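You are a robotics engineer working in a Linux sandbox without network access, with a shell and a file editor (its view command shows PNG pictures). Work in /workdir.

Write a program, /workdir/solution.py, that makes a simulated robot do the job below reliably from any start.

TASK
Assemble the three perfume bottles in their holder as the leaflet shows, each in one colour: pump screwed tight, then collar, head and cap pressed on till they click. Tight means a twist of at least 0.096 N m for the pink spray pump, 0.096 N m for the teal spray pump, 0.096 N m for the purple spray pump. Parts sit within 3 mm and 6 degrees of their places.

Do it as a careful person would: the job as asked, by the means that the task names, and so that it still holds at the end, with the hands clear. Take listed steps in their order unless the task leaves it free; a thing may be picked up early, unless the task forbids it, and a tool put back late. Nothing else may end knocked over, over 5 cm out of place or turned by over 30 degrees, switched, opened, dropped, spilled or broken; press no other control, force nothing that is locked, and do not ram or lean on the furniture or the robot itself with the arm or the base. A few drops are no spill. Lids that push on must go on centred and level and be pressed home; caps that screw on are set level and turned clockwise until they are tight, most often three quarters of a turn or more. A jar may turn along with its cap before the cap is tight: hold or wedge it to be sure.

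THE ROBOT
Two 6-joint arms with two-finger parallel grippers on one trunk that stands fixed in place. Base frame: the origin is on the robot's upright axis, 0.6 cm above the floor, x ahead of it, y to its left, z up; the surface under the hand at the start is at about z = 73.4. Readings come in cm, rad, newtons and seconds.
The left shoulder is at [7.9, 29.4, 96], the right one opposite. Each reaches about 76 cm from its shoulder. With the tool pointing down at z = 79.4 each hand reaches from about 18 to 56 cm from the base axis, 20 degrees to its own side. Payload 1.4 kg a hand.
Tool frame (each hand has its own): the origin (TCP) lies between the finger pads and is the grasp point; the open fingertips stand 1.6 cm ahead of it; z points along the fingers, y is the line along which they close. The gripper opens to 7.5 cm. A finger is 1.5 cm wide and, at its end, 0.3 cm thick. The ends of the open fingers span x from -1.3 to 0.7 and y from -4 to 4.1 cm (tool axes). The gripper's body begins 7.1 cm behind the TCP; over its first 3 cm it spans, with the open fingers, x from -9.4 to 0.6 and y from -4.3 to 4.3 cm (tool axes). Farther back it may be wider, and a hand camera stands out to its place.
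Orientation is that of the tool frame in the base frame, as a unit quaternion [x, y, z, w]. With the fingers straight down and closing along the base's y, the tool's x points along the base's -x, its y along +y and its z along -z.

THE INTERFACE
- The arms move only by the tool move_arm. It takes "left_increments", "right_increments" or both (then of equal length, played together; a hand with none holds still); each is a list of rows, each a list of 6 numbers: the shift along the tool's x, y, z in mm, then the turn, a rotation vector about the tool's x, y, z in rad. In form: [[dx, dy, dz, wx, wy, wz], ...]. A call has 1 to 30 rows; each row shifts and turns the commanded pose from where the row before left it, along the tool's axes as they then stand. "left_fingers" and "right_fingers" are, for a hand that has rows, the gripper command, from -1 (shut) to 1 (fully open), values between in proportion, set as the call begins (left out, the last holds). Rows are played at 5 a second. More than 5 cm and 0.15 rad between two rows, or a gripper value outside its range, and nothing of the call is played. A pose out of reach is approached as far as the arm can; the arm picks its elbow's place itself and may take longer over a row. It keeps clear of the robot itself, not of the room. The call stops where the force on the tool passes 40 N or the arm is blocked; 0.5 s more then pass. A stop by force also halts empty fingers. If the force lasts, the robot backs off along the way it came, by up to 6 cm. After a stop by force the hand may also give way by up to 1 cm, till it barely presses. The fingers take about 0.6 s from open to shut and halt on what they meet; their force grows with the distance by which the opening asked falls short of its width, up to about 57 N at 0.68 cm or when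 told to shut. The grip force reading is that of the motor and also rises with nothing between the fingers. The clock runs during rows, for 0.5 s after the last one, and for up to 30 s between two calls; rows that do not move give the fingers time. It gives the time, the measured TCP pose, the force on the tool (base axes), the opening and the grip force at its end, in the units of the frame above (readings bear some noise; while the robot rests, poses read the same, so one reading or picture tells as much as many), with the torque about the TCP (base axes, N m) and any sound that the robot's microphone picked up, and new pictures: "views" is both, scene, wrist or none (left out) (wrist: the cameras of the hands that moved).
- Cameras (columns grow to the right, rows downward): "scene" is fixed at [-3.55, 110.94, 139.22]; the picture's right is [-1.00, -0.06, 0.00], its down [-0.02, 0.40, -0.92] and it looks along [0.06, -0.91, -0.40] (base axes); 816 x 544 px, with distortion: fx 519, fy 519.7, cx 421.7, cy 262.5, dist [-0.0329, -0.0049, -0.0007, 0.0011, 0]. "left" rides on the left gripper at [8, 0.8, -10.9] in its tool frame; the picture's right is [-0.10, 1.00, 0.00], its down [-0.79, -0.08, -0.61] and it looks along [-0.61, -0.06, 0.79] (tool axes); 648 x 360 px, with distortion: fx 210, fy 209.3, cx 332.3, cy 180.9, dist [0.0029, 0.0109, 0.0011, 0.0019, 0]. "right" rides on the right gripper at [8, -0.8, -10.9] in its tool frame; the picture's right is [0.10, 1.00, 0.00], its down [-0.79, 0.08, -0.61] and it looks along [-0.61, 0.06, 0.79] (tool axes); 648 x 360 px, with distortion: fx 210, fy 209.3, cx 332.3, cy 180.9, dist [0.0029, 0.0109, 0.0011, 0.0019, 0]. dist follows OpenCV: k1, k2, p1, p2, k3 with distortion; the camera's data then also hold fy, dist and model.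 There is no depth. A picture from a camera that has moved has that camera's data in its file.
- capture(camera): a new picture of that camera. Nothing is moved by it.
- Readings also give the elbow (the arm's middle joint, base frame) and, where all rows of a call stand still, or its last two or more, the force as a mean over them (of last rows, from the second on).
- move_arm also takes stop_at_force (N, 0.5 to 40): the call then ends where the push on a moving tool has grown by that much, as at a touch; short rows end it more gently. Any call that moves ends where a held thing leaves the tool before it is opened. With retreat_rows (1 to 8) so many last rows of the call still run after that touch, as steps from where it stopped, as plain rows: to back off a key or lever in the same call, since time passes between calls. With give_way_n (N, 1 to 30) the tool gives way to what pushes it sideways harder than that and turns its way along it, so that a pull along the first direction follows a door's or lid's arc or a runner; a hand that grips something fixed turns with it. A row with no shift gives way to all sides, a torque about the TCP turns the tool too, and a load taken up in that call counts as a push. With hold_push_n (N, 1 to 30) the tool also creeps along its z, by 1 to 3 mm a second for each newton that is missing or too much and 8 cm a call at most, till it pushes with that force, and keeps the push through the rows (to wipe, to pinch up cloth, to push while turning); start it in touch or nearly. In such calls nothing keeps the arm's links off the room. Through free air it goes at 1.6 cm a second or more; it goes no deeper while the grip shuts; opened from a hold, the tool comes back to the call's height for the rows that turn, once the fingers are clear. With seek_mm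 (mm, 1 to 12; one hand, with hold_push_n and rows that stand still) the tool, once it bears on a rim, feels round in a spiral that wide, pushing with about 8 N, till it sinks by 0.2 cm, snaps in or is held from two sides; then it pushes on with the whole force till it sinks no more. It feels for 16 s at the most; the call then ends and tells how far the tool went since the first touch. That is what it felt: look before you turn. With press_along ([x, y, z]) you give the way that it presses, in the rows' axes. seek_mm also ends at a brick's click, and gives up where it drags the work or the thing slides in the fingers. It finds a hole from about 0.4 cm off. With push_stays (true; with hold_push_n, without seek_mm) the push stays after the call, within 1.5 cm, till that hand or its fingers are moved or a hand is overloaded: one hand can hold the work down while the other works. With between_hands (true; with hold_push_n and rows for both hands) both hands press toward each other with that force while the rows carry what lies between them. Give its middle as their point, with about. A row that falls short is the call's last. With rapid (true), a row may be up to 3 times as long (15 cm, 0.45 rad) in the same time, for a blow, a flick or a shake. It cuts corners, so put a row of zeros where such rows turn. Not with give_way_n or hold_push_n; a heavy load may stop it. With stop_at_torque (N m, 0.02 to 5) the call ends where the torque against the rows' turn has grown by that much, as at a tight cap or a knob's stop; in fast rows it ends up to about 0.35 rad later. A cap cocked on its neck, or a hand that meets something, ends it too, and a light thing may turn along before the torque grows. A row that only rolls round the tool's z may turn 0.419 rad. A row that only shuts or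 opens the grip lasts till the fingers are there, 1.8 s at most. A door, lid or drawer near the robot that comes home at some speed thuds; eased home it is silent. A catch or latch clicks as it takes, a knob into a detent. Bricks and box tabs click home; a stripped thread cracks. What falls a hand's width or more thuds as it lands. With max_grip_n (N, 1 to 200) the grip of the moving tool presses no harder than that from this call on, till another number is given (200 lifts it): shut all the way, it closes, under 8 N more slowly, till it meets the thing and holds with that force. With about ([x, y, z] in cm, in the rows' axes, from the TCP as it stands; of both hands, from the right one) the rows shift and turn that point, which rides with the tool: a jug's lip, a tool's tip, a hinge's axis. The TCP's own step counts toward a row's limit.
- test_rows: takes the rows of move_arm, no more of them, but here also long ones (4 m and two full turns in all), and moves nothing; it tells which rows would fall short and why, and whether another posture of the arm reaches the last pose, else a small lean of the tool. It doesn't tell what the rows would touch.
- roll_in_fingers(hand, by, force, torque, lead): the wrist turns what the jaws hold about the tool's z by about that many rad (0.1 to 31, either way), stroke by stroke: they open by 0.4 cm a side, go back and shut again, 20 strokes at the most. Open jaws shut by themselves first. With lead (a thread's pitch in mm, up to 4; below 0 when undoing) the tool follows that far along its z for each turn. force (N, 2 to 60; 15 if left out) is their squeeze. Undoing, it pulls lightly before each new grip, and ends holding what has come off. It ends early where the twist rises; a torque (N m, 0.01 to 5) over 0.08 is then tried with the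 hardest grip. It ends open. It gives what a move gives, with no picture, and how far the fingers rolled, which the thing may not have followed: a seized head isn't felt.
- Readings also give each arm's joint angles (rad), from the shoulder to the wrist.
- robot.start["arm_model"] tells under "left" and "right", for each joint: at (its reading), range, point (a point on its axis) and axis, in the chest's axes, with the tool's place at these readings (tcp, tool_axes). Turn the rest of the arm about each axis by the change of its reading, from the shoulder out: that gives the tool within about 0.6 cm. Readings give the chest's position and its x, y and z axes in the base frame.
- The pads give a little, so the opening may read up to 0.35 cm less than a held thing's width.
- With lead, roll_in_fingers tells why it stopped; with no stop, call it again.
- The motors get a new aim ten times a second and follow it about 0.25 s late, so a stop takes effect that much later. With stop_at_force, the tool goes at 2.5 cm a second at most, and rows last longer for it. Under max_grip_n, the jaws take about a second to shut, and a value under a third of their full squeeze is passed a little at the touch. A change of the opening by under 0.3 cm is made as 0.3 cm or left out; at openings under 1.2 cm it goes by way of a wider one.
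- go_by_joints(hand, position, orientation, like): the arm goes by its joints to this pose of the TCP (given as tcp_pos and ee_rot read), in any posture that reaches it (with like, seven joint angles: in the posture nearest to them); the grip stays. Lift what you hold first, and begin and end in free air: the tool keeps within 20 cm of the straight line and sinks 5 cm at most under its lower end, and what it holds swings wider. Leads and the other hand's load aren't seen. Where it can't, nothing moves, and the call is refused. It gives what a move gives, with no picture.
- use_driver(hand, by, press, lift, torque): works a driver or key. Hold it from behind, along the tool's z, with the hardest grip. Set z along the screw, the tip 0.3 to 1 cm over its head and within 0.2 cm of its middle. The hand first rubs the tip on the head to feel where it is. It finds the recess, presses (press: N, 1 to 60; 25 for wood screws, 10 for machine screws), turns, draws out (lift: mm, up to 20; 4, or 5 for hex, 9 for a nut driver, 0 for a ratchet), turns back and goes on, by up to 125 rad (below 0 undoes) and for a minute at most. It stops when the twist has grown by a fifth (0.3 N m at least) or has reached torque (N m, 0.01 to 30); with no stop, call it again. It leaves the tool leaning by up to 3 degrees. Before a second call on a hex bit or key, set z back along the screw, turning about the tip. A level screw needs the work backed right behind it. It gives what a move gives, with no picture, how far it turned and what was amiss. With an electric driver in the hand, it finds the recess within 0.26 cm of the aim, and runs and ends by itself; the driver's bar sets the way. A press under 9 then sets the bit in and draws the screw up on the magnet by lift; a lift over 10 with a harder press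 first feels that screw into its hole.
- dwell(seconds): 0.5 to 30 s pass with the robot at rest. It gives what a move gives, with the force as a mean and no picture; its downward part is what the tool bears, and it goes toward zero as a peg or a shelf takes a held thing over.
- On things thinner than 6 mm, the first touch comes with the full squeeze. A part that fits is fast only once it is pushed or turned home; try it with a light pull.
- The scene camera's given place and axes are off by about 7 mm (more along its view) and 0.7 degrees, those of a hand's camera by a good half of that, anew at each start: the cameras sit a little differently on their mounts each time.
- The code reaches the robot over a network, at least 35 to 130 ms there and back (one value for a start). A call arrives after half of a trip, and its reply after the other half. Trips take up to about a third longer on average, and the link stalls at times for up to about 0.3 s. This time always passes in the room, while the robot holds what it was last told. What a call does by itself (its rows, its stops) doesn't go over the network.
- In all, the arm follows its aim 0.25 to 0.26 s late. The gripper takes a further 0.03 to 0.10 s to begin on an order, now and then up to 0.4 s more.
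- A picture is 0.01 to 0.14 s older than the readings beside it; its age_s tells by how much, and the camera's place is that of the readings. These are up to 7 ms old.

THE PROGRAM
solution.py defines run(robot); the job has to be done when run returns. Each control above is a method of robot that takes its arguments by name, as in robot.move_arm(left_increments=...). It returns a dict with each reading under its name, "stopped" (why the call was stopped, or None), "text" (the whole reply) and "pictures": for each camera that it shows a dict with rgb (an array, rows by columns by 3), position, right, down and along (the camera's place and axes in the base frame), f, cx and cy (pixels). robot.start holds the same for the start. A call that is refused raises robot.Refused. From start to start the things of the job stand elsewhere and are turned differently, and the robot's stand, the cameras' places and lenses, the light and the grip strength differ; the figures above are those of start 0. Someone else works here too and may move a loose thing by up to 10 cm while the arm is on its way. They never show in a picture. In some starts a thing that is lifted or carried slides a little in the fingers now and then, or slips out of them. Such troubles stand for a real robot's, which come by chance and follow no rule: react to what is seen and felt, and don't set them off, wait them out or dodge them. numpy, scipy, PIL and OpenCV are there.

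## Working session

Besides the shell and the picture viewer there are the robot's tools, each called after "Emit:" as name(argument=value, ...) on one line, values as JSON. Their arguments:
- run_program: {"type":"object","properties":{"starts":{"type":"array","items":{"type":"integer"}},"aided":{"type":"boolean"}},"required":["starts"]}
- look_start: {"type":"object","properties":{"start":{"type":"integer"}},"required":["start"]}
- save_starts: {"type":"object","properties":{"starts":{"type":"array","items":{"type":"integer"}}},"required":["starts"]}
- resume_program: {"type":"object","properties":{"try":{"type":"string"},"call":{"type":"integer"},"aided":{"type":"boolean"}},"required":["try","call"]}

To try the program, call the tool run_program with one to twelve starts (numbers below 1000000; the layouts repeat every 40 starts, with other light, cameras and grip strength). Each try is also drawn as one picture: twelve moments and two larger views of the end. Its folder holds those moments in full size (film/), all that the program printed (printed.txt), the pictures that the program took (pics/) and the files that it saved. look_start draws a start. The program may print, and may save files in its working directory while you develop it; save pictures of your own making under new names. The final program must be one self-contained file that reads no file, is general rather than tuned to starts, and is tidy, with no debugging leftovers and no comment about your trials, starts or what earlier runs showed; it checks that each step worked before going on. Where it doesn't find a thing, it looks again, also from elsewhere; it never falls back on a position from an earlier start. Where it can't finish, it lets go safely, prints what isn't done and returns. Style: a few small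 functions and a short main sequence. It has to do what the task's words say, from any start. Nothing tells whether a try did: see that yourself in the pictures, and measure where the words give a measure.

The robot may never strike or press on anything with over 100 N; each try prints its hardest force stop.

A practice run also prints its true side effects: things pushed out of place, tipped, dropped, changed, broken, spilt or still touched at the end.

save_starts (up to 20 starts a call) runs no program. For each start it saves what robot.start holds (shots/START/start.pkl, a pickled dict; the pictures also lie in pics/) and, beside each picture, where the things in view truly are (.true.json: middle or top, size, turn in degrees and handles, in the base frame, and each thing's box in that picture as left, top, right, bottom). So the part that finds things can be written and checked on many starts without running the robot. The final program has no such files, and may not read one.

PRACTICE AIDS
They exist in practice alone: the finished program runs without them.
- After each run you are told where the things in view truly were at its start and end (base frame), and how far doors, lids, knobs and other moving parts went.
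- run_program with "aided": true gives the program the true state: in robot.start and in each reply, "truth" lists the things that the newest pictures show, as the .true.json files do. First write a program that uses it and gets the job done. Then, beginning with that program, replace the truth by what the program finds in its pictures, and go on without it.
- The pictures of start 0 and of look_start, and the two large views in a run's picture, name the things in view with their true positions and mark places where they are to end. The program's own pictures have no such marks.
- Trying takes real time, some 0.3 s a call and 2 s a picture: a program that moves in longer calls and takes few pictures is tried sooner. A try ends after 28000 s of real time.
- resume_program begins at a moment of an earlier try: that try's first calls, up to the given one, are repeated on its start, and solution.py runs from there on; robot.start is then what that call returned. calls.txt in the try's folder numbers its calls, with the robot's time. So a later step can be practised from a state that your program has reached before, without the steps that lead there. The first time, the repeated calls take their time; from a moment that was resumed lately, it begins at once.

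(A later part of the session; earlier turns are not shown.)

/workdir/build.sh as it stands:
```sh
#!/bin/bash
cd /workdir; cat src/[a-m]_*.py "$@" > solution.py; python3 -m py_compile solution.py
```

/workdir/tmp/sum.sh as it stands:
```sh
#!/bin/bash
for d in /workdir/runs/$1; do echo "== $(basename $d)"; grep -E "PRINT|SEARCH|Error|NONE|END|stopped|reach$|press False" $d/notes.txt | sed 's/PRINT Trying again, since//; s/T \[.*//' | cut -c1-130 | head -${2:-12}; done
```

Emit:
run_program(starts=[20,21,22,23,24,25,26,27,28,30], aided=true)

```text
start 20: the program ran to its end; ended at 2020 s after 1501 calls; force stops 0; side effects: none; picture: runs/025_start20/film.png
truly, at the start (base frame, cm): pink perfume bottle middle [36.5, 3.7, 76.4], turned -37.0 degrees; teal perfume bottle middle [24.9, 10.7, 76.4], turned 159.0 degrees; purple perfume bottle middle [47.0, -25.1, 76.4], turned 25.0 degrees; pink spray pump middle [21.8, -2.6, 74.4], turned 171.0 degrees; pink bottle collar middle [27.2, -18.6, 74.2], turned 163.0 degrees; pink spray head middle [25.1, -36.2, 74.0], turned -71.0 degrees; pink bottle cap middle [49.1, 16.1, 75.1], turned -14.0 degrees; teal spray pump middle [18.3, -22.5, 74.3], turned -168.0 degrees; teal bottle collar middle [27.7, -25.9, 74.2], turned -161.0 degrees; teal spray head middle [46.5, -42.2, 74.0], turned 8.0 degrees; teal bottle cap middle [18.8, 2.6, 75.1], turned -121.0 degrees; purple spray pump middle [41.6, -16.0, 74.4], turned -117.0 degrees; purple bottle collar middle [35.1, -41.3, 74.2], turned -68.0 degrees; purple spray head middle [26.2, -13.0, 74.0], turned -97.0 degrees; purple bottle cap middle [47.1, 5.5, 75.1], turned -142.0 degrees; pink gift box lid flap middle [39.3, 28.5, 73.5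], turned to 0.0 degrees (shut 90.0, open 0.0)
truly, at the end (base frame, cm): pink perfume bottle middle [36.7, -7.4, 77.0], turned -99.0 degrees; teal perfume bottle middle [35.4, -15.9, 77.0], turned 81.0 degrees; purple perfume bottle middle [34.0, -24.3, 77.0], turned 81.0 degrees; pink bottle collar middle [36.7, -7.4, 80.0], turned 139.0 degrees; pink bottle cap middle [36.7, -7.4, 81.3], turned -45.0 degrees; teal spray pump middle [35.4, -15.9, 78.2], turned 135.0 degrees; teal bottle collar middle [35.4, -15.9, 80.0], turned -134.0 degrees; teal spray head middle [35.4, -15.9, 81.6], turned 54.0 degrees; teal bottle cap middle [35.4, -15.9, 81.3], turned -165.0 degrees; purple spray pump middle [34.0, -24.3, 78.2], turned 131.0 degrees; purple bottle collar middle [34.0, -24.3, 80.0], turned 3.0 degrees; purple spray head middle [34.0, -24.3, 81.6], turned -119.0 degrees; purple bottle cap middle [34.0, -24.3, 81.3], turned -161.0 degrees; pink gift box right lid wing middle [30.9, 38.0, 73.5], turned to 0.0 degrees (shut 90.0, open 0.0); pink gift box right back ear middle [31.2, 47.5, 73.5], turned to 0.0 degrees (shut 90.0, open 0.0); pink gift box lid middle [40.6, 36.8, 73.5], turned to -0.0 degrees (shut 90.0, open 0.0)
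truly, parts that move: pink gift box lid flap turns from 90 (shut) to 0 (open) degrees: 0 at the start, 0 to 0 on the way, 0 at the end; pink gift box right lid wing turns from 90 (shut) to 0 (open) degrees: 0 at the start, 0 to 0 on the way, 0 at the end; pink gift box right back ear turns from 90 (shut) to 0 (open) degrees: 0 at the start, 0 to 0 on the way, 0 at the end; pink gift box lid turns from 90 (shut) to 0 (open) degrees: -0 at the start, -0 to -0 on the way, -0 at the end; pink gift box back wall turns from 90 (shut) to 0 (open) degrees: -0 at the start, -0 to -0 on the way, -0 at the end; pink gift box right side turns from 90 (shut) to 0 (open) degrees: -0 at the start, -0 to -0 on the way, -0 at the end; pink gift box left lid wing turns from 90 (shut) to 0 (open) degrees: 0 at the start, 0 to 0 on the way, 0 at the end

start 21: the program ran to its end; ended at 3112 s after 2787 calls; force stops 0; side effects: none; picture: runs/025_start21/film.png
truly, at the start (base frame, cm): pink perfume bottle middle [60.7, 12.6, 76.2], turned 12.0 degrees; teal perfume bottle middle [49.9, 31.8, 76.2], turned -46.0 degrees; purple perfume bottle middle [34.0, 28.4, 76.2], turned -34.0 degrees; pink spray pump middle [61.0, -3.6, 74.1], turned 49.0 degrees; pink bottle collar middle [61.4, -19.6, 73.9], turned -28.0 degrees; pink spray head middle [37.3, 0.9, 73.7], turned -174.0 degrees; pink bottle cap middle [27.9, 34.6, 74.9], turned 156.0 degrees; teal spray pump middle [34.6, 20.5, 74.1], turned 118.0 degrees; teal bottle collar middle [44.1, 6.6, 73.9], turned -71.0 degrees; teal spray head middle [60.2, 19.5, 73.7], turned -161.0 degrees; teal bottle cap middle [52.9, 39.9, 74.9], turned 75.0 degrees; purple spray pump middle [33.2, -8.0, 74.1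], turned 105.0 degrees; purple bottle collar middle [44.8, -15.8, 73.9], turned -142.0 degrees; purple spray head middle [46.9, 39.6, 73.7], turned 43.0 degrees; purple bottle cap middle [34.1, 11.7, 74.9], turned -14.0 degrees; pink gift box lid flap middle [40.3, 52.6, 73.2], turned to 0.0 degrees (shut 90.0, open 0.0)
truly, at the end (base frame, cm): pink perfume bottle middle [47.9, 17.3, 76.8], turned -83.0 degrees; teal perfume bottle middle [48.9, 9.0, 76.8], turned -83.0 degrees; purple perfume bottle middle [50.1, 0.5, 76.8], turned -83.0 degrees; pink spray pump middle [48.7, 16.5, 82.3], turned -160.0 degrees; pink bottle collar middle [61.4, -19.6, 73.9], turned -28.0 degrees; pink spray head middle [37.3, 0.9, 73.7], turned -174.0 degrees; pink bottle cap middle [27.9, 34.6, 74.9], turned 156.0 degrees; teal spray pump middle [48.8, 9.2, 82.3], turned -4.0 degrees; teal bottle collar middle [44.1, 6.6, 73.9], turned -71.0 degrees; teal spray head middle [60.2, 19.5, 73.7], turned -161.0 degrees; teal bottle cap middle [52.9, 39.9, 74.9], turned 75.0 degrees; purple spray pump middle [50.3, 0.6, 82.3], turned -75.0 degrees; purple bottle collar middle [44.8, -15.8, 73.9], turned -142.0 degrees; purple spray head middle [46.9, 39.6, 73.7], turned 43.0 degrees; purple bottle cap middle [34.1, 11.7, 74.9], turned -14.0 degrees; pink gift box lid flap middle [40.3, 52.6, 73.2], turned to 0.0 degrees (shut 90.0, open 0.0)
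truly, parts that move: pink gift box lid flap turns from 90 (shut) to 0 (open) degrees: 0 at the start, 0 to 0 on the way, 0 at the end; pink gift box right lid wing turns from 90 (shut) to 0 (open) degrees: 0 at the start, 0 to 0 on the way, 0 at the end

start 22: the program ran to its end; ended at 1559 s after 1190 calls; force stops 0; side effects: none; picture: runs/025_start22/film.png
truly, at the start (base frame, cm): pink perfume bottle middle [27.1, 33.9, 76.8], turned -50.0 degrees; teal perfume bottle middle [35.4, -9.0, 76.8], turned -112.0 degrees; purple perfume bottle middle [58.6, 34.3, 76.8], turned -74.0 degrees; pink spray pump middle [54.9, -15.9, 74.7], turned 88.0 degrees; pink bottle collar middle [23.2, -5.8, 74.5], turned -58.0 degrees; pink spray head middle [36.3, 1.7, 74.3], turned -117.0 degrees; pink bottle cap middle [51.8, 11.3, 75.5], turned 71.0 degrees; teal spray pump middle [37.1, -23.0, 74.7], turned -108.0 degrees; teal bottle collar middle [51.8, -4.4, 74.5], turned -179.0 degrees; teal spray head middle [23.3, 6.6, 74.3], turned 175.0 degrees; teal bottle cap middle [50.5, 20.1, 75.5], turned -98.0 degrees; purple spray pump middle [34.8, 9.0, 74.7], turned -106.0 degrees; purple bottle collar middle [25.3, -21.6, 74.5], turned 42.0 degrees; purple spray head middle [49.7, -14.2, 74.3], turned 52.0 degrees; purple bottle cap middle [28.9, 9.7, 75.5], turned -56.0 degrees; pink gift box lid flap middle [42.3, 45.9, 73.8], turned to 0.0 degrees (shut 90.0, open 0.0)
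truly, at the end (base frame, cm): pink perfume bottle middle [43.1, 9.8, 77.4], turned -95.0 degrees; teal perfume bottle middle [42.6, 1.3, 77.4], turned -93.0 degrees; purple perfume bottle middle [42.1, -7.2, 77.4], turned -95.0 degrees; pink spray pump middle [43.1, 9.8, 78.6], turned -118.0 degrees; pink bottle collar middle [22.3, -12.2, 74.5], turned -60.0 degrees; pink spray head middle [36.3, 1.7, 74.3], turned -117.0 degrees; pink bottle cap middle [51.8, 11.3, 75.5], turned 71.0 degrees; teal spray pump middle [42.6, 1.4, 82.9], turned -126.0 degrees; teal bottle collar middle [51.8, -4.4, 74.5], turned -179.0 degrees; teal spray head middle [23.3, 6.6, 74.3], turned 175.0 degrees; teal bottle cap middle [50.5, 20.1, 75.5], turned -98.0 degrees; purple spray pump middle [42.1, -7.2, 78.6], turned 123.0 degrees; purple bottle collar middle [25.3, -21.6, 74.5], turned 42.0 degrees; purple spray head middle [49.7, -14.2, 74.3], turned 52.0 degrees; purple bottle cap middle [28.9, 9.7, 75.5], turned -56.0 degrees; pink gift box right lid wing middle [33.0, 54.6, 73.8], turned to 0.0 degrees (shut 90.0, open 0.0)
truly, parts that move: pink gift box lid flap turns from 90 (shut) to 0 (open) degrees: 0 at the start, 0 to 0 on the way, 0 at the end; pink gift box right lid wing turns from 90 (shut) to 0 (open) degrees: 0 at the start, 0 to 0 on the way, 0 at the end; pink gift box lid turns from 90 (shut) to 0 (open) degrees: -0 at the start, -0 to -0 on the way, -0 at the end; pink gift box right back ear turns from 90 (shut) to 0 (open) degrees: 0 at the start, 0 to 0 on the way, 0 at the end; pink gift box left lid wing turns from 90 (shut) to 0 (open) degrees: 0 at the start, 0 to 0 on the way, 0 at the end

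start 23: the program ran to its end; ended at 152 s after 89 calls; force stops 0; side effects: none; picture: runs/025_start23/film.png
truly, at the start (base frame, cm): pink perfume bottle middle [44.3, 4.6, 77.7], turned -63.0 degrees; teal perfume bottle middle [57.8, 14.4, 77.7], turned 117.0 degrees; purple perfume bottle middle [39.4, -5.9, 77.7], turned -54.0 degrees; pink spray pump middle [47.5, -8.0, 76.5], turned -123.0 degrees; pink bottle collar middle [28.7, -17.1, 75.5], turned 42.0 degrees; pink spray head middle [51.0, 28.6, 75.3], turned 177.0 degrees; pink bottle cap middle [36.0, 12.4, 76.4], turned 105.0 degrees; teal spray pump middle [48.2, -1.2, 75.6], turned 172.0 degrees; teal bottle collar middle [60.9, -1.9, 75.5], turned -20.0 degrees; teal spray head middle [43.5, 11.4, 75.3], turned -71.0 degrees; teal bottle cap middle [65.6, 30.2, 76.4], turned -2.0 degrees; purple spray pump middle [46.3, -28.7, 75.7], turned 64.0 degrees; purple bottle collar middle [58.3, -14.0, 75.5], turned -102.0 degrees; purple spray head middle [42.5, -14.9, 75.3], turned 89.0 degrees; purple bottle cap middle [46.3, 35.9, 76.4], turned -112.0 degrees
truly, at the end (base frame, cm): pink perfume bottle middle [44.3, 4.6, 77.7], turned -63.0 degrees; teal perfume bottle middle [57.8, 14.4, 77.7], turned 117.0 degrees; purple perfume bottle middle [39.4, -5.9, 77.7], turned -54.0 degrees; pink spray pump middle [47.5, -8.0, 76.5], turned -123.0 degrees; pink bottle collar middle [28.7, -17.1, 75.5], turned 42.0 degrees; pink spray head middle [51.0, 28.6, 75.3], turned 177.0 degrees; pink bottle cap middle [36.0, 12.4, 76.4], turned 105.0 degrees; teal spray pump middle [48.2, -1.2, 75.6], turned 172.0 degrees; teal bottle collar middle [60.9, -1.9, 75.5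], turned -20.0 degrees; teal spray head middle [43.5, 11.4, 75.3], turned -71.0 degrees; teal bottle cap middle [65.6, 30.2, 76.4], turned -2.0 degrees; purple spray pump middle [46.3, -28.7, 75.7], turned 64.0 degrees; purple bottle collar middle [58.3, -14.0, 75.5], turned -102.0 degrees; purple spray head middle [42.5, -14.9, 75.3], turned 89.0 degrees; purple bottle cap middle [46.3, 35.9, 76.4], turned -112.0 degrees; pink blusher middle [32.8, -65.6, 75.0], turned -102.0 degrees
truly, parts that move: pink gift box lid flap turns from 90 (shut) to 0 (open) degrees: 0 at the start, 0 to 0 on the way, 0 at the end; pink gift box right lid wing turns from 90 (shut) to 0 (open) degrees: 0 at the start, 0 to 0 on the way, 0 at the end; pink gift box right back ear turns from 90 (shut) to 0 (open) degrees: 0 at the start, 0 to 0 on the way, 0 at the end

start 24: the program ran to its end; ended at 1840 s after 1498 calls; force stops 0; side effects: none; picture: runs/025_start24/film.png
truly, at the start (base frame, cm): pink perfume bottle middle [42.6, 17.9, 76.7], turned 119.0 degrees; teal perfume bottle middle [48.9, 37.8, 76.7], turned -146.0 degrees; purple perfume bottle middle [44.7, 25.3, 76.7], turned -57.0 degrees; pink spray pump middle [58.5, 16.2, 74.6], turned -69.0 degrees; pink bottle collar middle [32.5, -9.1, 74.4], turned -18.0 degrees; pink spray head middle [39.4, -8.5, 74.2], turned -125.0 degrees; pink bottle cap middle [30.8, 13.4, 75.4], turned -72.0 degrees; teal spray pump middle [58.0, 9.0, 74.7], turned 75.0 degrees; teal bottle collar middle [53.5, -20.8, 74.4], turned -122.0 degrees; teal spray head middle [41.7, 12.4, 74.2], turned -175.0 degrees; teal bottle cap middle [55.2, 18.3, 75.4], turned -136.0 degrees; purple spray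 pump middle [36.6, -2.8, 74.7], turned 17.0 degrees; purple bottle collar middle [27.2, -15.4, 74.4], turned -36.0 degrees; purple spray head middle [38.1, -25.7, 74.2], turned 39.0 degrees; purple bottle cap middle [38.8, 31.4, 75.4], turned 60.0 degrees; pink gift box lid flap middle [47.3, 47.1, 73.7], turned to 0.0 degrees (shut 90.0, open 0.0)
truly, at the end (base frame, cm): pink perfume bottle middle [47.1, 11.1, 77.3], turned 85.0 degrees; teal perfume bottle middle [46.3, 2.6, 77.3], turned -96.0 degrees; purple perfume bottle middle [45.5, -5.8, 77.3], turned 85.0 degrees; pink bottle collar middle [32.5, -9.1, 74.4], turned -18.0 degrees; pink spray head middle [39.4, -8.5, 74.2], turned -125.0 degrees; pink bottle cap middle [30.8, 13.4, 75.4], turned -72.0 degrees; teal spray pump middle [46.3, 2.6, 78.5], turned -127.0 degrees; teal bottle collar middle [53.5, -20.8, 74.4], turned -122.0 degrees; purple spray pump middle [45.7, -5.7, 82.9], turned -35.0 degrees; purple bottle collar middle [27.2, -15.4, 74.4], turned -36.0 degrees; purple spray head middle [38.1, -25.7, 74.2], turned 39.0 degrees; purple bottle cap middle [38.8, 31.4, 75.4], turned 60.0 degrees; pink gift box right lid wing middle [38.3, 56.1, 73.7], turned to 0.0 degrees (shut 90.0, open 0.0); pink blusher middle [34.0, -62.6, 74.0], turned -95.0 degrees; pink gift box lid flap middle [47.3, 47.1, 73.7], turned to 0.0 degrees (shut 90.0, open 0.0); brown bronzer middle [42.0, -63.3, 74.0], turned -95.0 degrees
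truly, parts that move: pink gift box lid flap turns from 90 (shut) to 0 (open) degrees: 0 at the start, 0 to 0 on the way, 0 at the end; pink gift box right lid wing turns from 90 (shut) to 0 (open) degrees: 0 at the start, 0 to 0 on the way, 0 at the end; pink gift box lid turns from 90 (shut) to 0 (open) degrees: -0 at the start, -0 to -0 on the way, -0 at the end

start 25: the program ran to its end; ended at 667 s after 482 calls; force stops 0; side effects: none; picture: runs/025_start25/film.png
truly, at the start (base frame, cm): pink perfume bottle middle [19.1, 26.3, 76.6], turned -90.0 degrees; teal perfume bottle middle [25.6, 8.1, 76.6], turned 164.0 degrees; purple perfume bottle middle [20.8, -0.2, 76.6], turned 72.0 degrees; pink spray pump middle [40.8, 15.5, 76.7], turned -36.0 degrees; pink bottle collar middle [34.5, -12.9, 74.4], turned -121.0 degrees; pink spray head middle [33.1, 27.6, 74.2], turned -52.0 degrees; pink bottle cap middle [27.1, 39.3, 75.3], turned -77.0 degrees; teal spray pump middle [45.7, 18.4, 74.6], turned -165.0 degrees; teal bottle collar middle [46.5, 6.2, 74.4], turned -104.0 degrees; teal spray head middle [38.9, 34.2, 74.2], turned -63.0 degrees; teal bottle cap middle [40.4, 28.1, 75.3], turned 105.0 degrees; purple spray pump middle [27.3, 18.2, 74.6], turned -71.0 degrees; purple bottle collar middle [51.5, -10.6, 74.4], turned 34.0 degrees; purple spray head middle [32.2, 16.3, 74.2], turned -102.0 degrees; purple bottle cap middle [24.0, 45.2, 75.3], turned -152.0 degrees; pink gift box lid flap middle [24.3, 55.7, 73.7], turned to 0.0 degrees (shut 90.0, open 0.0)
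truly, at the end (base frame, cm): pink perfume bottle middle [35.6, 21.5, 77.2], turned -77.0 degrees; teal perfume bottle middle [37.5, 13.2, 77.2], turned -77.0 degrees; pink spray pump middle [42.6, 18.0, 74.5], turned -132.0 degrees; pink bottle collar middle [34.5, -12.9, 74.4], turned -121.0 degrees; pink spray head middle [33.1, 27.6, 74.2], turned -52.0 degrees; pink bottle cap middle [27.1, 39.3, 75.3], turned -77.0 degrees; teal spray pump middle [45.2, 20.4, 74.5], turned 106.0 degrees; teal bottle collar middle [46.5, 6.2, 74.4], turned -104.0 degrees; teal spray head middle [38.9, 34.2, 74.2], turned -63.0 degrees; teal bottle cap middle [40.4, 28.1, 75.3], turned 105.0 degrees; purple bottle collar middle [51.5, -10.6, 74.4], turned 34.0 degrees; purple bottle cap middle [24.0, 45.2, 75.3], turned -152.0 degrees; pink gift box lid flap middle [24.3, 55.7, 73.7], turned to 0.0 degrees (shut 90.0, open 0.0); pink blusher middle [46.6, -52.4, 73.9], turned -77.0 degrees; pink gift box lid middle [22.3, 63.9, 73.7], turned to -0.0 degrees (shut 90.0, open 0.0); pink gift box left lid wing middle [31.9, 65.9, 73.7], turned to 0.0 degrees (shut 90.0, open 0.0)
truly, parts that move: pink gift box lid flap turns from 90 (shut) to 0 (open) degrees: 0 at the start, 0 to 0 on the way, 0 at the end; pink gift box lid turns from 90 (shut) to 0 (open) degrees: -0 at the start, -0 to -0 on the way, -0 at the end; pink gift box left lid wing turns from 90 (shut) to 0 (open) degrees: 0 at the start, 0 to 0 on the way, 0 at the end; pink gift box right lid wing turns from 90 (shut) to 0 (open) degrees: 0 at the start, 0 to 0 on the way, 0 at the end; pink gift box back wall turns from 90 (shut) to 0 (open) degrees: -0 at the start, -0 to -0 on the way, -0 at the end; pink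 gift box left back ear turns from 90 (shut) to 0 (open) degrees: 0 at the start, 0 to 0 on the way, 0 at the end

start 26: the program ran to its end; ended at 569 s after 430 calls; force stops 0; side effects: per pump pink is still touched; picture: runs/025_start26/film.png
truly, at the start (base frame, cm): pink perfume bottle middle [33.9, 22.9, 76.7], turned -84.0 degrees; teal perfume bottle middle [48.8, 26.5, 76.7], turned 126.0 degrees; purple perfume bottle middle [32.2, 4.9, 76.7], turned -77.0 degrees; pink spray pump middle [21.4, -9.5, 74.6], turned -90.0 degrees; pink bottle collar middle [28.7, -15.4, 74.4], turned -32.0 degrees; pink spray head middle [28.8, 17.8, 74.2], turned -93.0 degrees; pink bottle cap middle [42.6, 16.2, 75.4], turned -175.0 degrees; teal spray pump middle [34.3, 14.8, 74.6], turned 12.0 degrees; teal bottle collar middle [50.0, -34.7, 74.4], turned -21.0 degrees; teal spray head middle [28.6, -32.3, 74.2], turned 158.0 degrees; teal bottle cap middle [46.3, -2.0, 75.4], turned -63.0 degrees; purple spray pump middle [29.5, -4.2, 74.6], turned 23.0 degrees; purple bottle collar middle [28.8, -27.6, 74.4], turned 53.0 degrees; purple spray head middle [44.7, -17.7, 74.2], turned -110.0 degrees; purple bottle cap middle [31.5, 29.7, 75.4], turned -96.0 degrees; perfume bottles leaflet middle [63.1, -9.1, 86.9], turned -95.0 degrees
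truly, at the end (base frame, cm): pink perfume bottle middle [40.8, 5.6, 84.9], turned -71.0 degrees; teal perfume bottle middle [39.5, -2.7, 77.3], turned 80.0 degrees; purple perfume bottle middle [38.0, -11.1, 77.3], turned -100.0 degrees; pink spray pump middle [40.7, 5.7, 86.4], turned -57.0 degrees; pink bottle collar middle [28.7, -15.4, 74.4], turned -32.0 degrees; pink bottle cap middle [42.6, 16.2, 75.4], turned -175.0 degrees; teal spray pump middle [34.3, 14.8, 74.6], turned 12.0 degrees; teal bottle collar middle [50.0, -34.7, 74.4], turned -21.0 degrees; teal spray head middle [28.6, -32.3, 74.2], turned 158.0 degrees; teal bottle cap middle [46.3, -2.0, 75.4], turned -63.0 degrees; purple spray pump middle [29.5, -4.2, 74.6], turned 23.0 degrees; purple bottle collar middle [28.8, -27.6, 74.4], turned 53.0 degrees; purple spray head middle [44.7, -17.7, 74.2], turned -110.0 degrees; purple bottle cap middle [31.5, 29.7, 75.4], turned -96.0 degrees; perfume bottles leaflet middle [63.1, -9.1, 86.9], turned -95.0 degrees; pink blusher middle [21.7, -66.6, 74.0], turned -100.0 degrees
truly, parts that move: pink gift box right lid wing turns from 90 (shut) to 0 (open) degrees: 0 at the start, 0 to 0 on the way, 0 at the end; pink gift box lid flap turns from 90 (shut) to 0 (open) degrees: 0 at the start, 0 to 0 on the way, 0 at the end; pink gift box lid turns from 90 (shut) to 0 (open) degrees: -0 at the start, -0 to -0 on the way, -0 at the end; pink gift box left lid wing turns from 90 (shut) to 0 (open) degrees: 0 at the start, 0 to 0 on the way, 0 at the end

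start 27: the program ran to its end; ended at 850 s after 784 calls; force stops 0; side effects: none; picture: runs/025_start27/film.png
truly, at the start (base frame, cm): pink perfume bottle middle [59.5, -13.9, 76.9], turned -157.0 degrees; teal perfume bottle middle [58.0, 15.5, 76.9], turned 36.0 degrees; purple perfume bottle middle [38.2, 3.2, 76.9], turned -118.0 degrees; pink spray pump middle [51.9, -4.0, 76.0], turned -56.0 degrees; pink bottle collar middle [34.9, -12.0, 74.7], turned -72.0 degrees; pink spray head middle [42.0, -18.5, 74.5], turned -125.0 degrees; pink bottle cap middle [37.6, 31.4, 75.6], turned 86.0 degrees; teal spray pump middle [59.2, -1.9, 74.9], turned 81.0 degrees; teal bottle collar middle [45.7, -31.1, 74.7], turned -41.0 degrees; teal spray head middle [31.3, -17.9, 74.5], turned 41.0 degrees; teal bottle cap middle [66.8, 27.1, 75.6], turned 179.0 degrees; purple spray pump middle [47.8, -15.8, 76.0], turned 23.0 degrees; purple bottle collar middle [35.5, -29.1, 74.7], turned 117.0 degrees; purple spray head middle [35.5, -4.9, 74.5], turned -56.0 degrees; purple bottle cap middle [59.8, 6.3, 75.6], turned 160.0 degrees; pink gift box right lid wing middle [44.0, 48.1, 74.0], turned to 0.0 degrees (shut 90.0, open 0.0)
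truly, at the end (base frame, cm): pink perfume bottle middle [51.4, 2.8, 77.5], turned -98.0 degrees; teal perfume bottle middle [32.1, 8.7, 76.9], turned 0.0 degrees; purple perfume bottle middle [38.2, 3.2, 76.9], turned -118.0 degrees; pink spray pump middle [51.8, -4.0, 76.0], turned -61.0 degrees; pink bottle collar middle [34.9, -12.0, 74.7], turned -72.0 degrees; pink spray head middle [29.2, -13.2, 74.5], turned -166.0 degrees; pink bottle cap middle [37.6, 31.4, 75.6], turned 86.0 degrees; teal spray pump middle [59.2, -1.9, 74.9], turned 81.0 degrees; teal bottle collar middle [45.7, -31.1, 74.7], turned -41.0 degrees; teal spray head middle [31.3, -17.9, 74.5], turned 41.0 degrees; purple spray pump middle [47.8, -15.8, 76.0], turned 23.0 degrees; purple bottle collar middle [35.5, -29.1, 74.7], turned 117.0 degrees; purple spray head middle [35.5, -4.9, 74.5], turned -56.0 degrees; purple bottle cap middle [59.8, 6.3, 75.6], turned 160.0 degrees; pink gift box right lid wing middle [44.0, 48.1, 74.0], turned to 0.0 degrees (shut 90.0, open 0.0); pink gift box right back ear middle [44.0, 57.5, 74.0], turned to 0.0 degrees (shut 90.0, open 0.0)
truly, parts that move: pink gift box right lid wing turns from 90 (shut) to 0 (open) degrees: 0 at the start, 0 to 0 on the way, 0 at the end; pink gift box lid flap turns from 90 (shut) to 0 (open) degrees: 0 at the start, 0 to 0 on the way, 0 at the end; pink gift box right back ear turns from 90 (shut) to 0 (open) degrees: 0 at the start, 0 to 0 on the way, 0 at the end; pink gift box left lid wing turns from 90 (shut) to 0 (open) degrees: 0 at the start, 0 to 0 on the way, 0 at the end; pink gift box lid turns from 90 (shut) to 0 (open) degrees: -0 at the start, -0 to -0 on the way, -0 at the end

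start 28: the program ran to its end; ended at 2173 s after 1642 calls; force stops 0; side effects: none; picture: runs/025_start28/film.png
truly, at the start (base frame, cm): pink perfume bottle middle [35.7, 27.8, 76.4], turned 104.0 degrees; teal perfume bottle middle [60.4, -2.5, 76.4], turned 6.0 degrees; purple perfume bottle middle [52.3, 14.7, 76.4], turned -9.0 degrees; pink spray pump middle [44.1, -10.7, 74.3], turned 48.0 degrees; pink bottle collar middle [67.3, -5.0, 74.1], turned -103.0 degrees; pink spray head middle [33.7, -13.4, 73.9], turned -81.0 degrees; pink bottle cap middle [45.7, 3.5, 75.1], turned 164.0 degrees; teal spray pump middle [39.1, -24.0, 74.2], turned -105.0 degrees; teal bottle collar middle [42.9, -30.7, 74.1], turned -5.0 degrees; teal spray head middle [58.1, 17.4, 73.9], turned 79.0 degrees; teal bottle cap middle [32.2, 1.9, 75.1], turned -165.0 degrees; purple spray pump middle [69.6, -25.4, 74.3], turned 150.0 degrees; purple bottle collar middle [63.9, -14.7, 74.1], turned 70.0 degrees; purple spray head middle [63.6, 9.7, 73.9], turned -83.0 degrees; purple bottle cap middle [36.6, 19.2, 75.1], turned -50.0 degrees; pink gift box lid flap middle [39.9, 41.4, 73.4], turned to 0.0 degrees (shut 90.0, open 0.0)
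truly, at the end (base frame, cm): pink perfume bottle middle [50.7, 7.0, 77.0], turned 101.0 degrees; teal perfume bottle middle [52.5, -1.3, 77.0], turned 102.0 degrees; purple perfume bottle middle [54.4, -9.5, 77.0], turned -79.0 degrees; pink spray pump middle [50.7, 7.0, 78.1], turned 172.0 degrees; pink bottle collar middle [67.3, -5.0, 74.1], turned -103.0 degrees; pink spray head middle [33.7, -13.4, 73.9], turned -81.0 degrees; pink bottle cap middle [45.7, 3.5, 75.1], turned 164.0 degrees; teal spray pump middle [52.5, -1.3, 78.1], turned 130.0 degrees; teal bottle collar middle [52.5, -1.3, 79.9], turned 22.0 degrees; teal spray head middle [58.1, 17.4, 73.9], turned 79.0 degrees; teal bottle cap middle [32.2, 1.9, 75.1], turned -165.0 degrees; purple spray pump middle [54.4, -9.5, 78.1], turned 153.0 degrees; purple bottle collar middle [54.4, -9.5, 79.9], turned 66.0 degrees; purple spray head middle [63.6, 9.7, 73.9], turned -83.0 degrees; purple bottle cap middle [36.6, 19.2, 75.1], turned -50.0 degrees; pink gift box right lid wing middle [28.6, 47.2, 73.4], turned to 0.0 degrees (shut 90.0, open 0.0)
truly, parts that move: pink gift box lid flap turns from 90 (shut) to 0 (open) degrees: 0 at the start, 0 to 0 on the way, 0 at the end; pink gift box right lid wing turns from 90 (shut) to 0 (open) degrees: 0 at the start, 0 to 0 on the way, 0 at the end

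start 30: the program ran to its end; ended at 2676 s after 2080 calls; force stops 0; side effects: none; picture: runs/025_start30/film.png
truly, at the start (base frame, cm): pink perfume bottle middle [30.5, 8.2, 77.1], turned -125.0 degrees; teal perfume bottle middle [37.5, -0.8, 77.1], turned 132.0 degrees; purple perfume bottle middle [52.9, 14.7, 77.1], turned -169.0 degrees; pink spray pump middle [56.5, 1.9, 75.1], turned -98.0 degrees; pink bottle collar middle [46.9, -24.4, 74.9], turned 107.0 degrees; pink spray head middle [54.1, 9.6, 74.7], turned 105.0 degrees; pink bottle cap middle [36.2, 23.6, 75.8], turned -40.0 degrees; teal spray pump middle [66.0, -18.1, 75.1], turned 143.0 degrees; teal bottle collar middle [38.4, -12.0, 74.9], turned -41.0 degrees; teal spray head middle [53.4, -25.9, 74.7], turned 137.0 degrees; teal bottle cap middle [50.9, 40.9, 75.8], turned 99.0 degrees; purple spray pump middle [38.3, 13.1, 75.1], turned -118.0 degrees; purple bottle collar middle [35.1, -19.8, 74.9], turned 143.0 degrees; purple spray head middle [46.6, -14.7, 74.7], turned -74.0 degrees; purple bottle cap middle [26.0, 19.1, 75.8], turned -150.0 degrees; pink gift box lid flap middle [38.9, 44.0, 74.2], turned to 0.0 degrees (shut 90.0, open 0.0)
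truly, at the end (base frame, cm): pink perfume bottle middle [48.0, 9.1, 77.7], turned -81.0 degrees; teal perfume bottle middle [49.4, 0.8, 77.7], turned -80.0 degrees; purple perfume bottle middle [50.8, -7.6, 77.7], turned -81.0 degrees; pink bottle cap middle [48.0, 9.1, 81.9], turned -59.0 degrees; teal bottle collar middle [49.4, 0.8, 80.7], turned -23.0 degrees; teal bottle cap middle [49.4, 0.8, 81.9], turned 43.0 degrees; purple spray pump middle [50.8, -7.6, 78.9], turned 129.0 degrees; purple bottle collar middle [50.8, -7.6, 80.7], turned 145.0 degrees; purple spray head middle [50.8, -7.6, 82.3], turned -60.0 degrees; purple bottle cap middle [50.8, -7.6, 81.9], turned 169.0 degrees; pink gift box right lid wing middle [27.9, 50.3, 74.2], turned to 0.0 degrees (shut 90.0, open 0.0); pink gift box lid flap middle [38.9, 44.0, 74.2], turned to 0.0 degrees (shut 90.0, open 0.0); pink gift box lid middle [37.4, 52.3, 74.2], turned to -0.0 degrees (shut 90.0, open 0.0); pink gift box right back ear middle [25.1, 59.4, 74.2], turned to 0.0 degrees (shut 90.0, open 0.0); pink gift box back wall middle [35.9, 61.1, 74.2], turned to -0.0 degrees (shut 90.0, open 0.0); pink gift box left lid wing middle [47.1, 53.7, 74.2], turned to 0.0 degrees (shut 90.0, open 0.0)
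truly, parts that move: pink gift box lid flap turns from 90 (shut) to 0 (open) degrees: 0 at the start, 0 to 0 on the way, 0 at the end; pink gift box right lid wing turns from 90 (shut) to 0 (open) degrees: 0 at the start, 0 to 0 on the way, 0 at the end; pink gift box lid turns from 90 (shut) to 0 (open) degrees: -0 at the start, -0 to -0 on the way, -0 at the end; pink gift box right back ear turns from 90 (shut) to 0 (open) degrees: 0 at the start, 0 to 0 on the way, 0 at the end; pink gift box left lid wing turns from 90 (shut) to 0 (open) degrees: 0 at the start, 0 to 0 on the way, 0 at the end; pink gift box back wall turns from 90 (shut) to 0 (open) degrees: -0 at the start, -0 to -0 on the way, -0 at the end
```

```bash
cd /workdir; ./build.sh; tmp/sum.sh '025_*' 8
```

```text
== 025_start20
[46]  the pink bottle isn't where it was.
[46] SEARCH pink bottle
[1501] PRINT All three bottles are assembled.
[1501] END cpu 90
== 025_start21
[656]  the teal pump doesn't get tight.
[856]  the purple pump doesn't get tight.
[882]  the pink pump doesn't get tight.
[1195]  the teal pump doesn't get tight.
[1447]  the purple pump doesn't get tight.
[1567]  the purple pump doesn't get tight.
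[1949]  the teal pump doesn't get tight.
[2125]  the purple pump doesn't get tight.
== 025_start22
[470] SEARCH pink collar
[888]  the teal pump doesn't get tight.
[985]  the teal pump doesn't get tight.
[987]  the teal pump isn't where it was.
[987] SEARCH teal pump
[1190] PRINT Not done: teal pump, pink collar, teal collar, purple collar, pink head, teal head, purple head, pink cap, teal cap, 
[1190] END cpu 85
== 025_start23
[84] PRINT Stopping, since the holder is nowhere to be seen.
[89] PRINT Not done: pink bottle, teal bottle, purple bottle, pink pump, teal pump, purple pump, pink collar, teal collar, purple 
[89] END cpu 2
== 025_start24
[174]  the purple bottle can't be set down as it is held.
[321]   ! {} reach
[323]   ! {} reach
[324]   ! {} reach
[325]   ! {} reach
[326]   ! {} reach
[327]   ! {} reach
[328]   ! {} reach
== 025_start25
[42] SEARCH pink pump
[134]  the pink pump isn't where it was.
[192] SEARCH pink pump
[260]  the pink pump is nowhere to be seen.
[262]   ! {} reach
[264]   ! {} reach
[267]   ! {} reach
[268]   ! {} reach
== 025_start26
[225]   ! {} reach
[230]   ! {} reach
[232]   ! {} reach
[368]  the pink pump doesn't get tight.
[392]  the pink pump has shifted in the jaws.
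[394]  there is no place for the pink pump.
[395]  there is no place for the pink pump.
[396]  there is no place for the pink pump.
== 025_start27
[42] SEARCH pink pump
[71]  the pink bottle can't be set down as it is held.
[234]  the teal bottle can't be set down as it is held.
[678]  the teal bottle doesn't go home.
[712] SEARCH pink pump
[724]   plan purple pump NONE
[778]   plan purple pump NONE
[778]  there is no room for the jaws.
== 025_start28
[114]   press False 5 4.15 
[202]  the teal bottle can't be set down as it is held.
[255]  the teal bottle can't be set down as it is held.
[362]  the teal bottle can't be set down as it is held.
[742]  the teal pump isn't where it was.
[744] SEARCH teal pump
[888] SEARCH purple pump
[1140] SEARCH purple pump
== 025_start30
[131]  the teal bottle can't be set down as it is held.
[419]   press False 5 4.15 
[554] SEARCH pink pump
[568]  the pink pump isn't where it was.
[568] SEARCH pink pump
[2080] PRINT All three bottles are assembled.
[2080] END cpu 108
```

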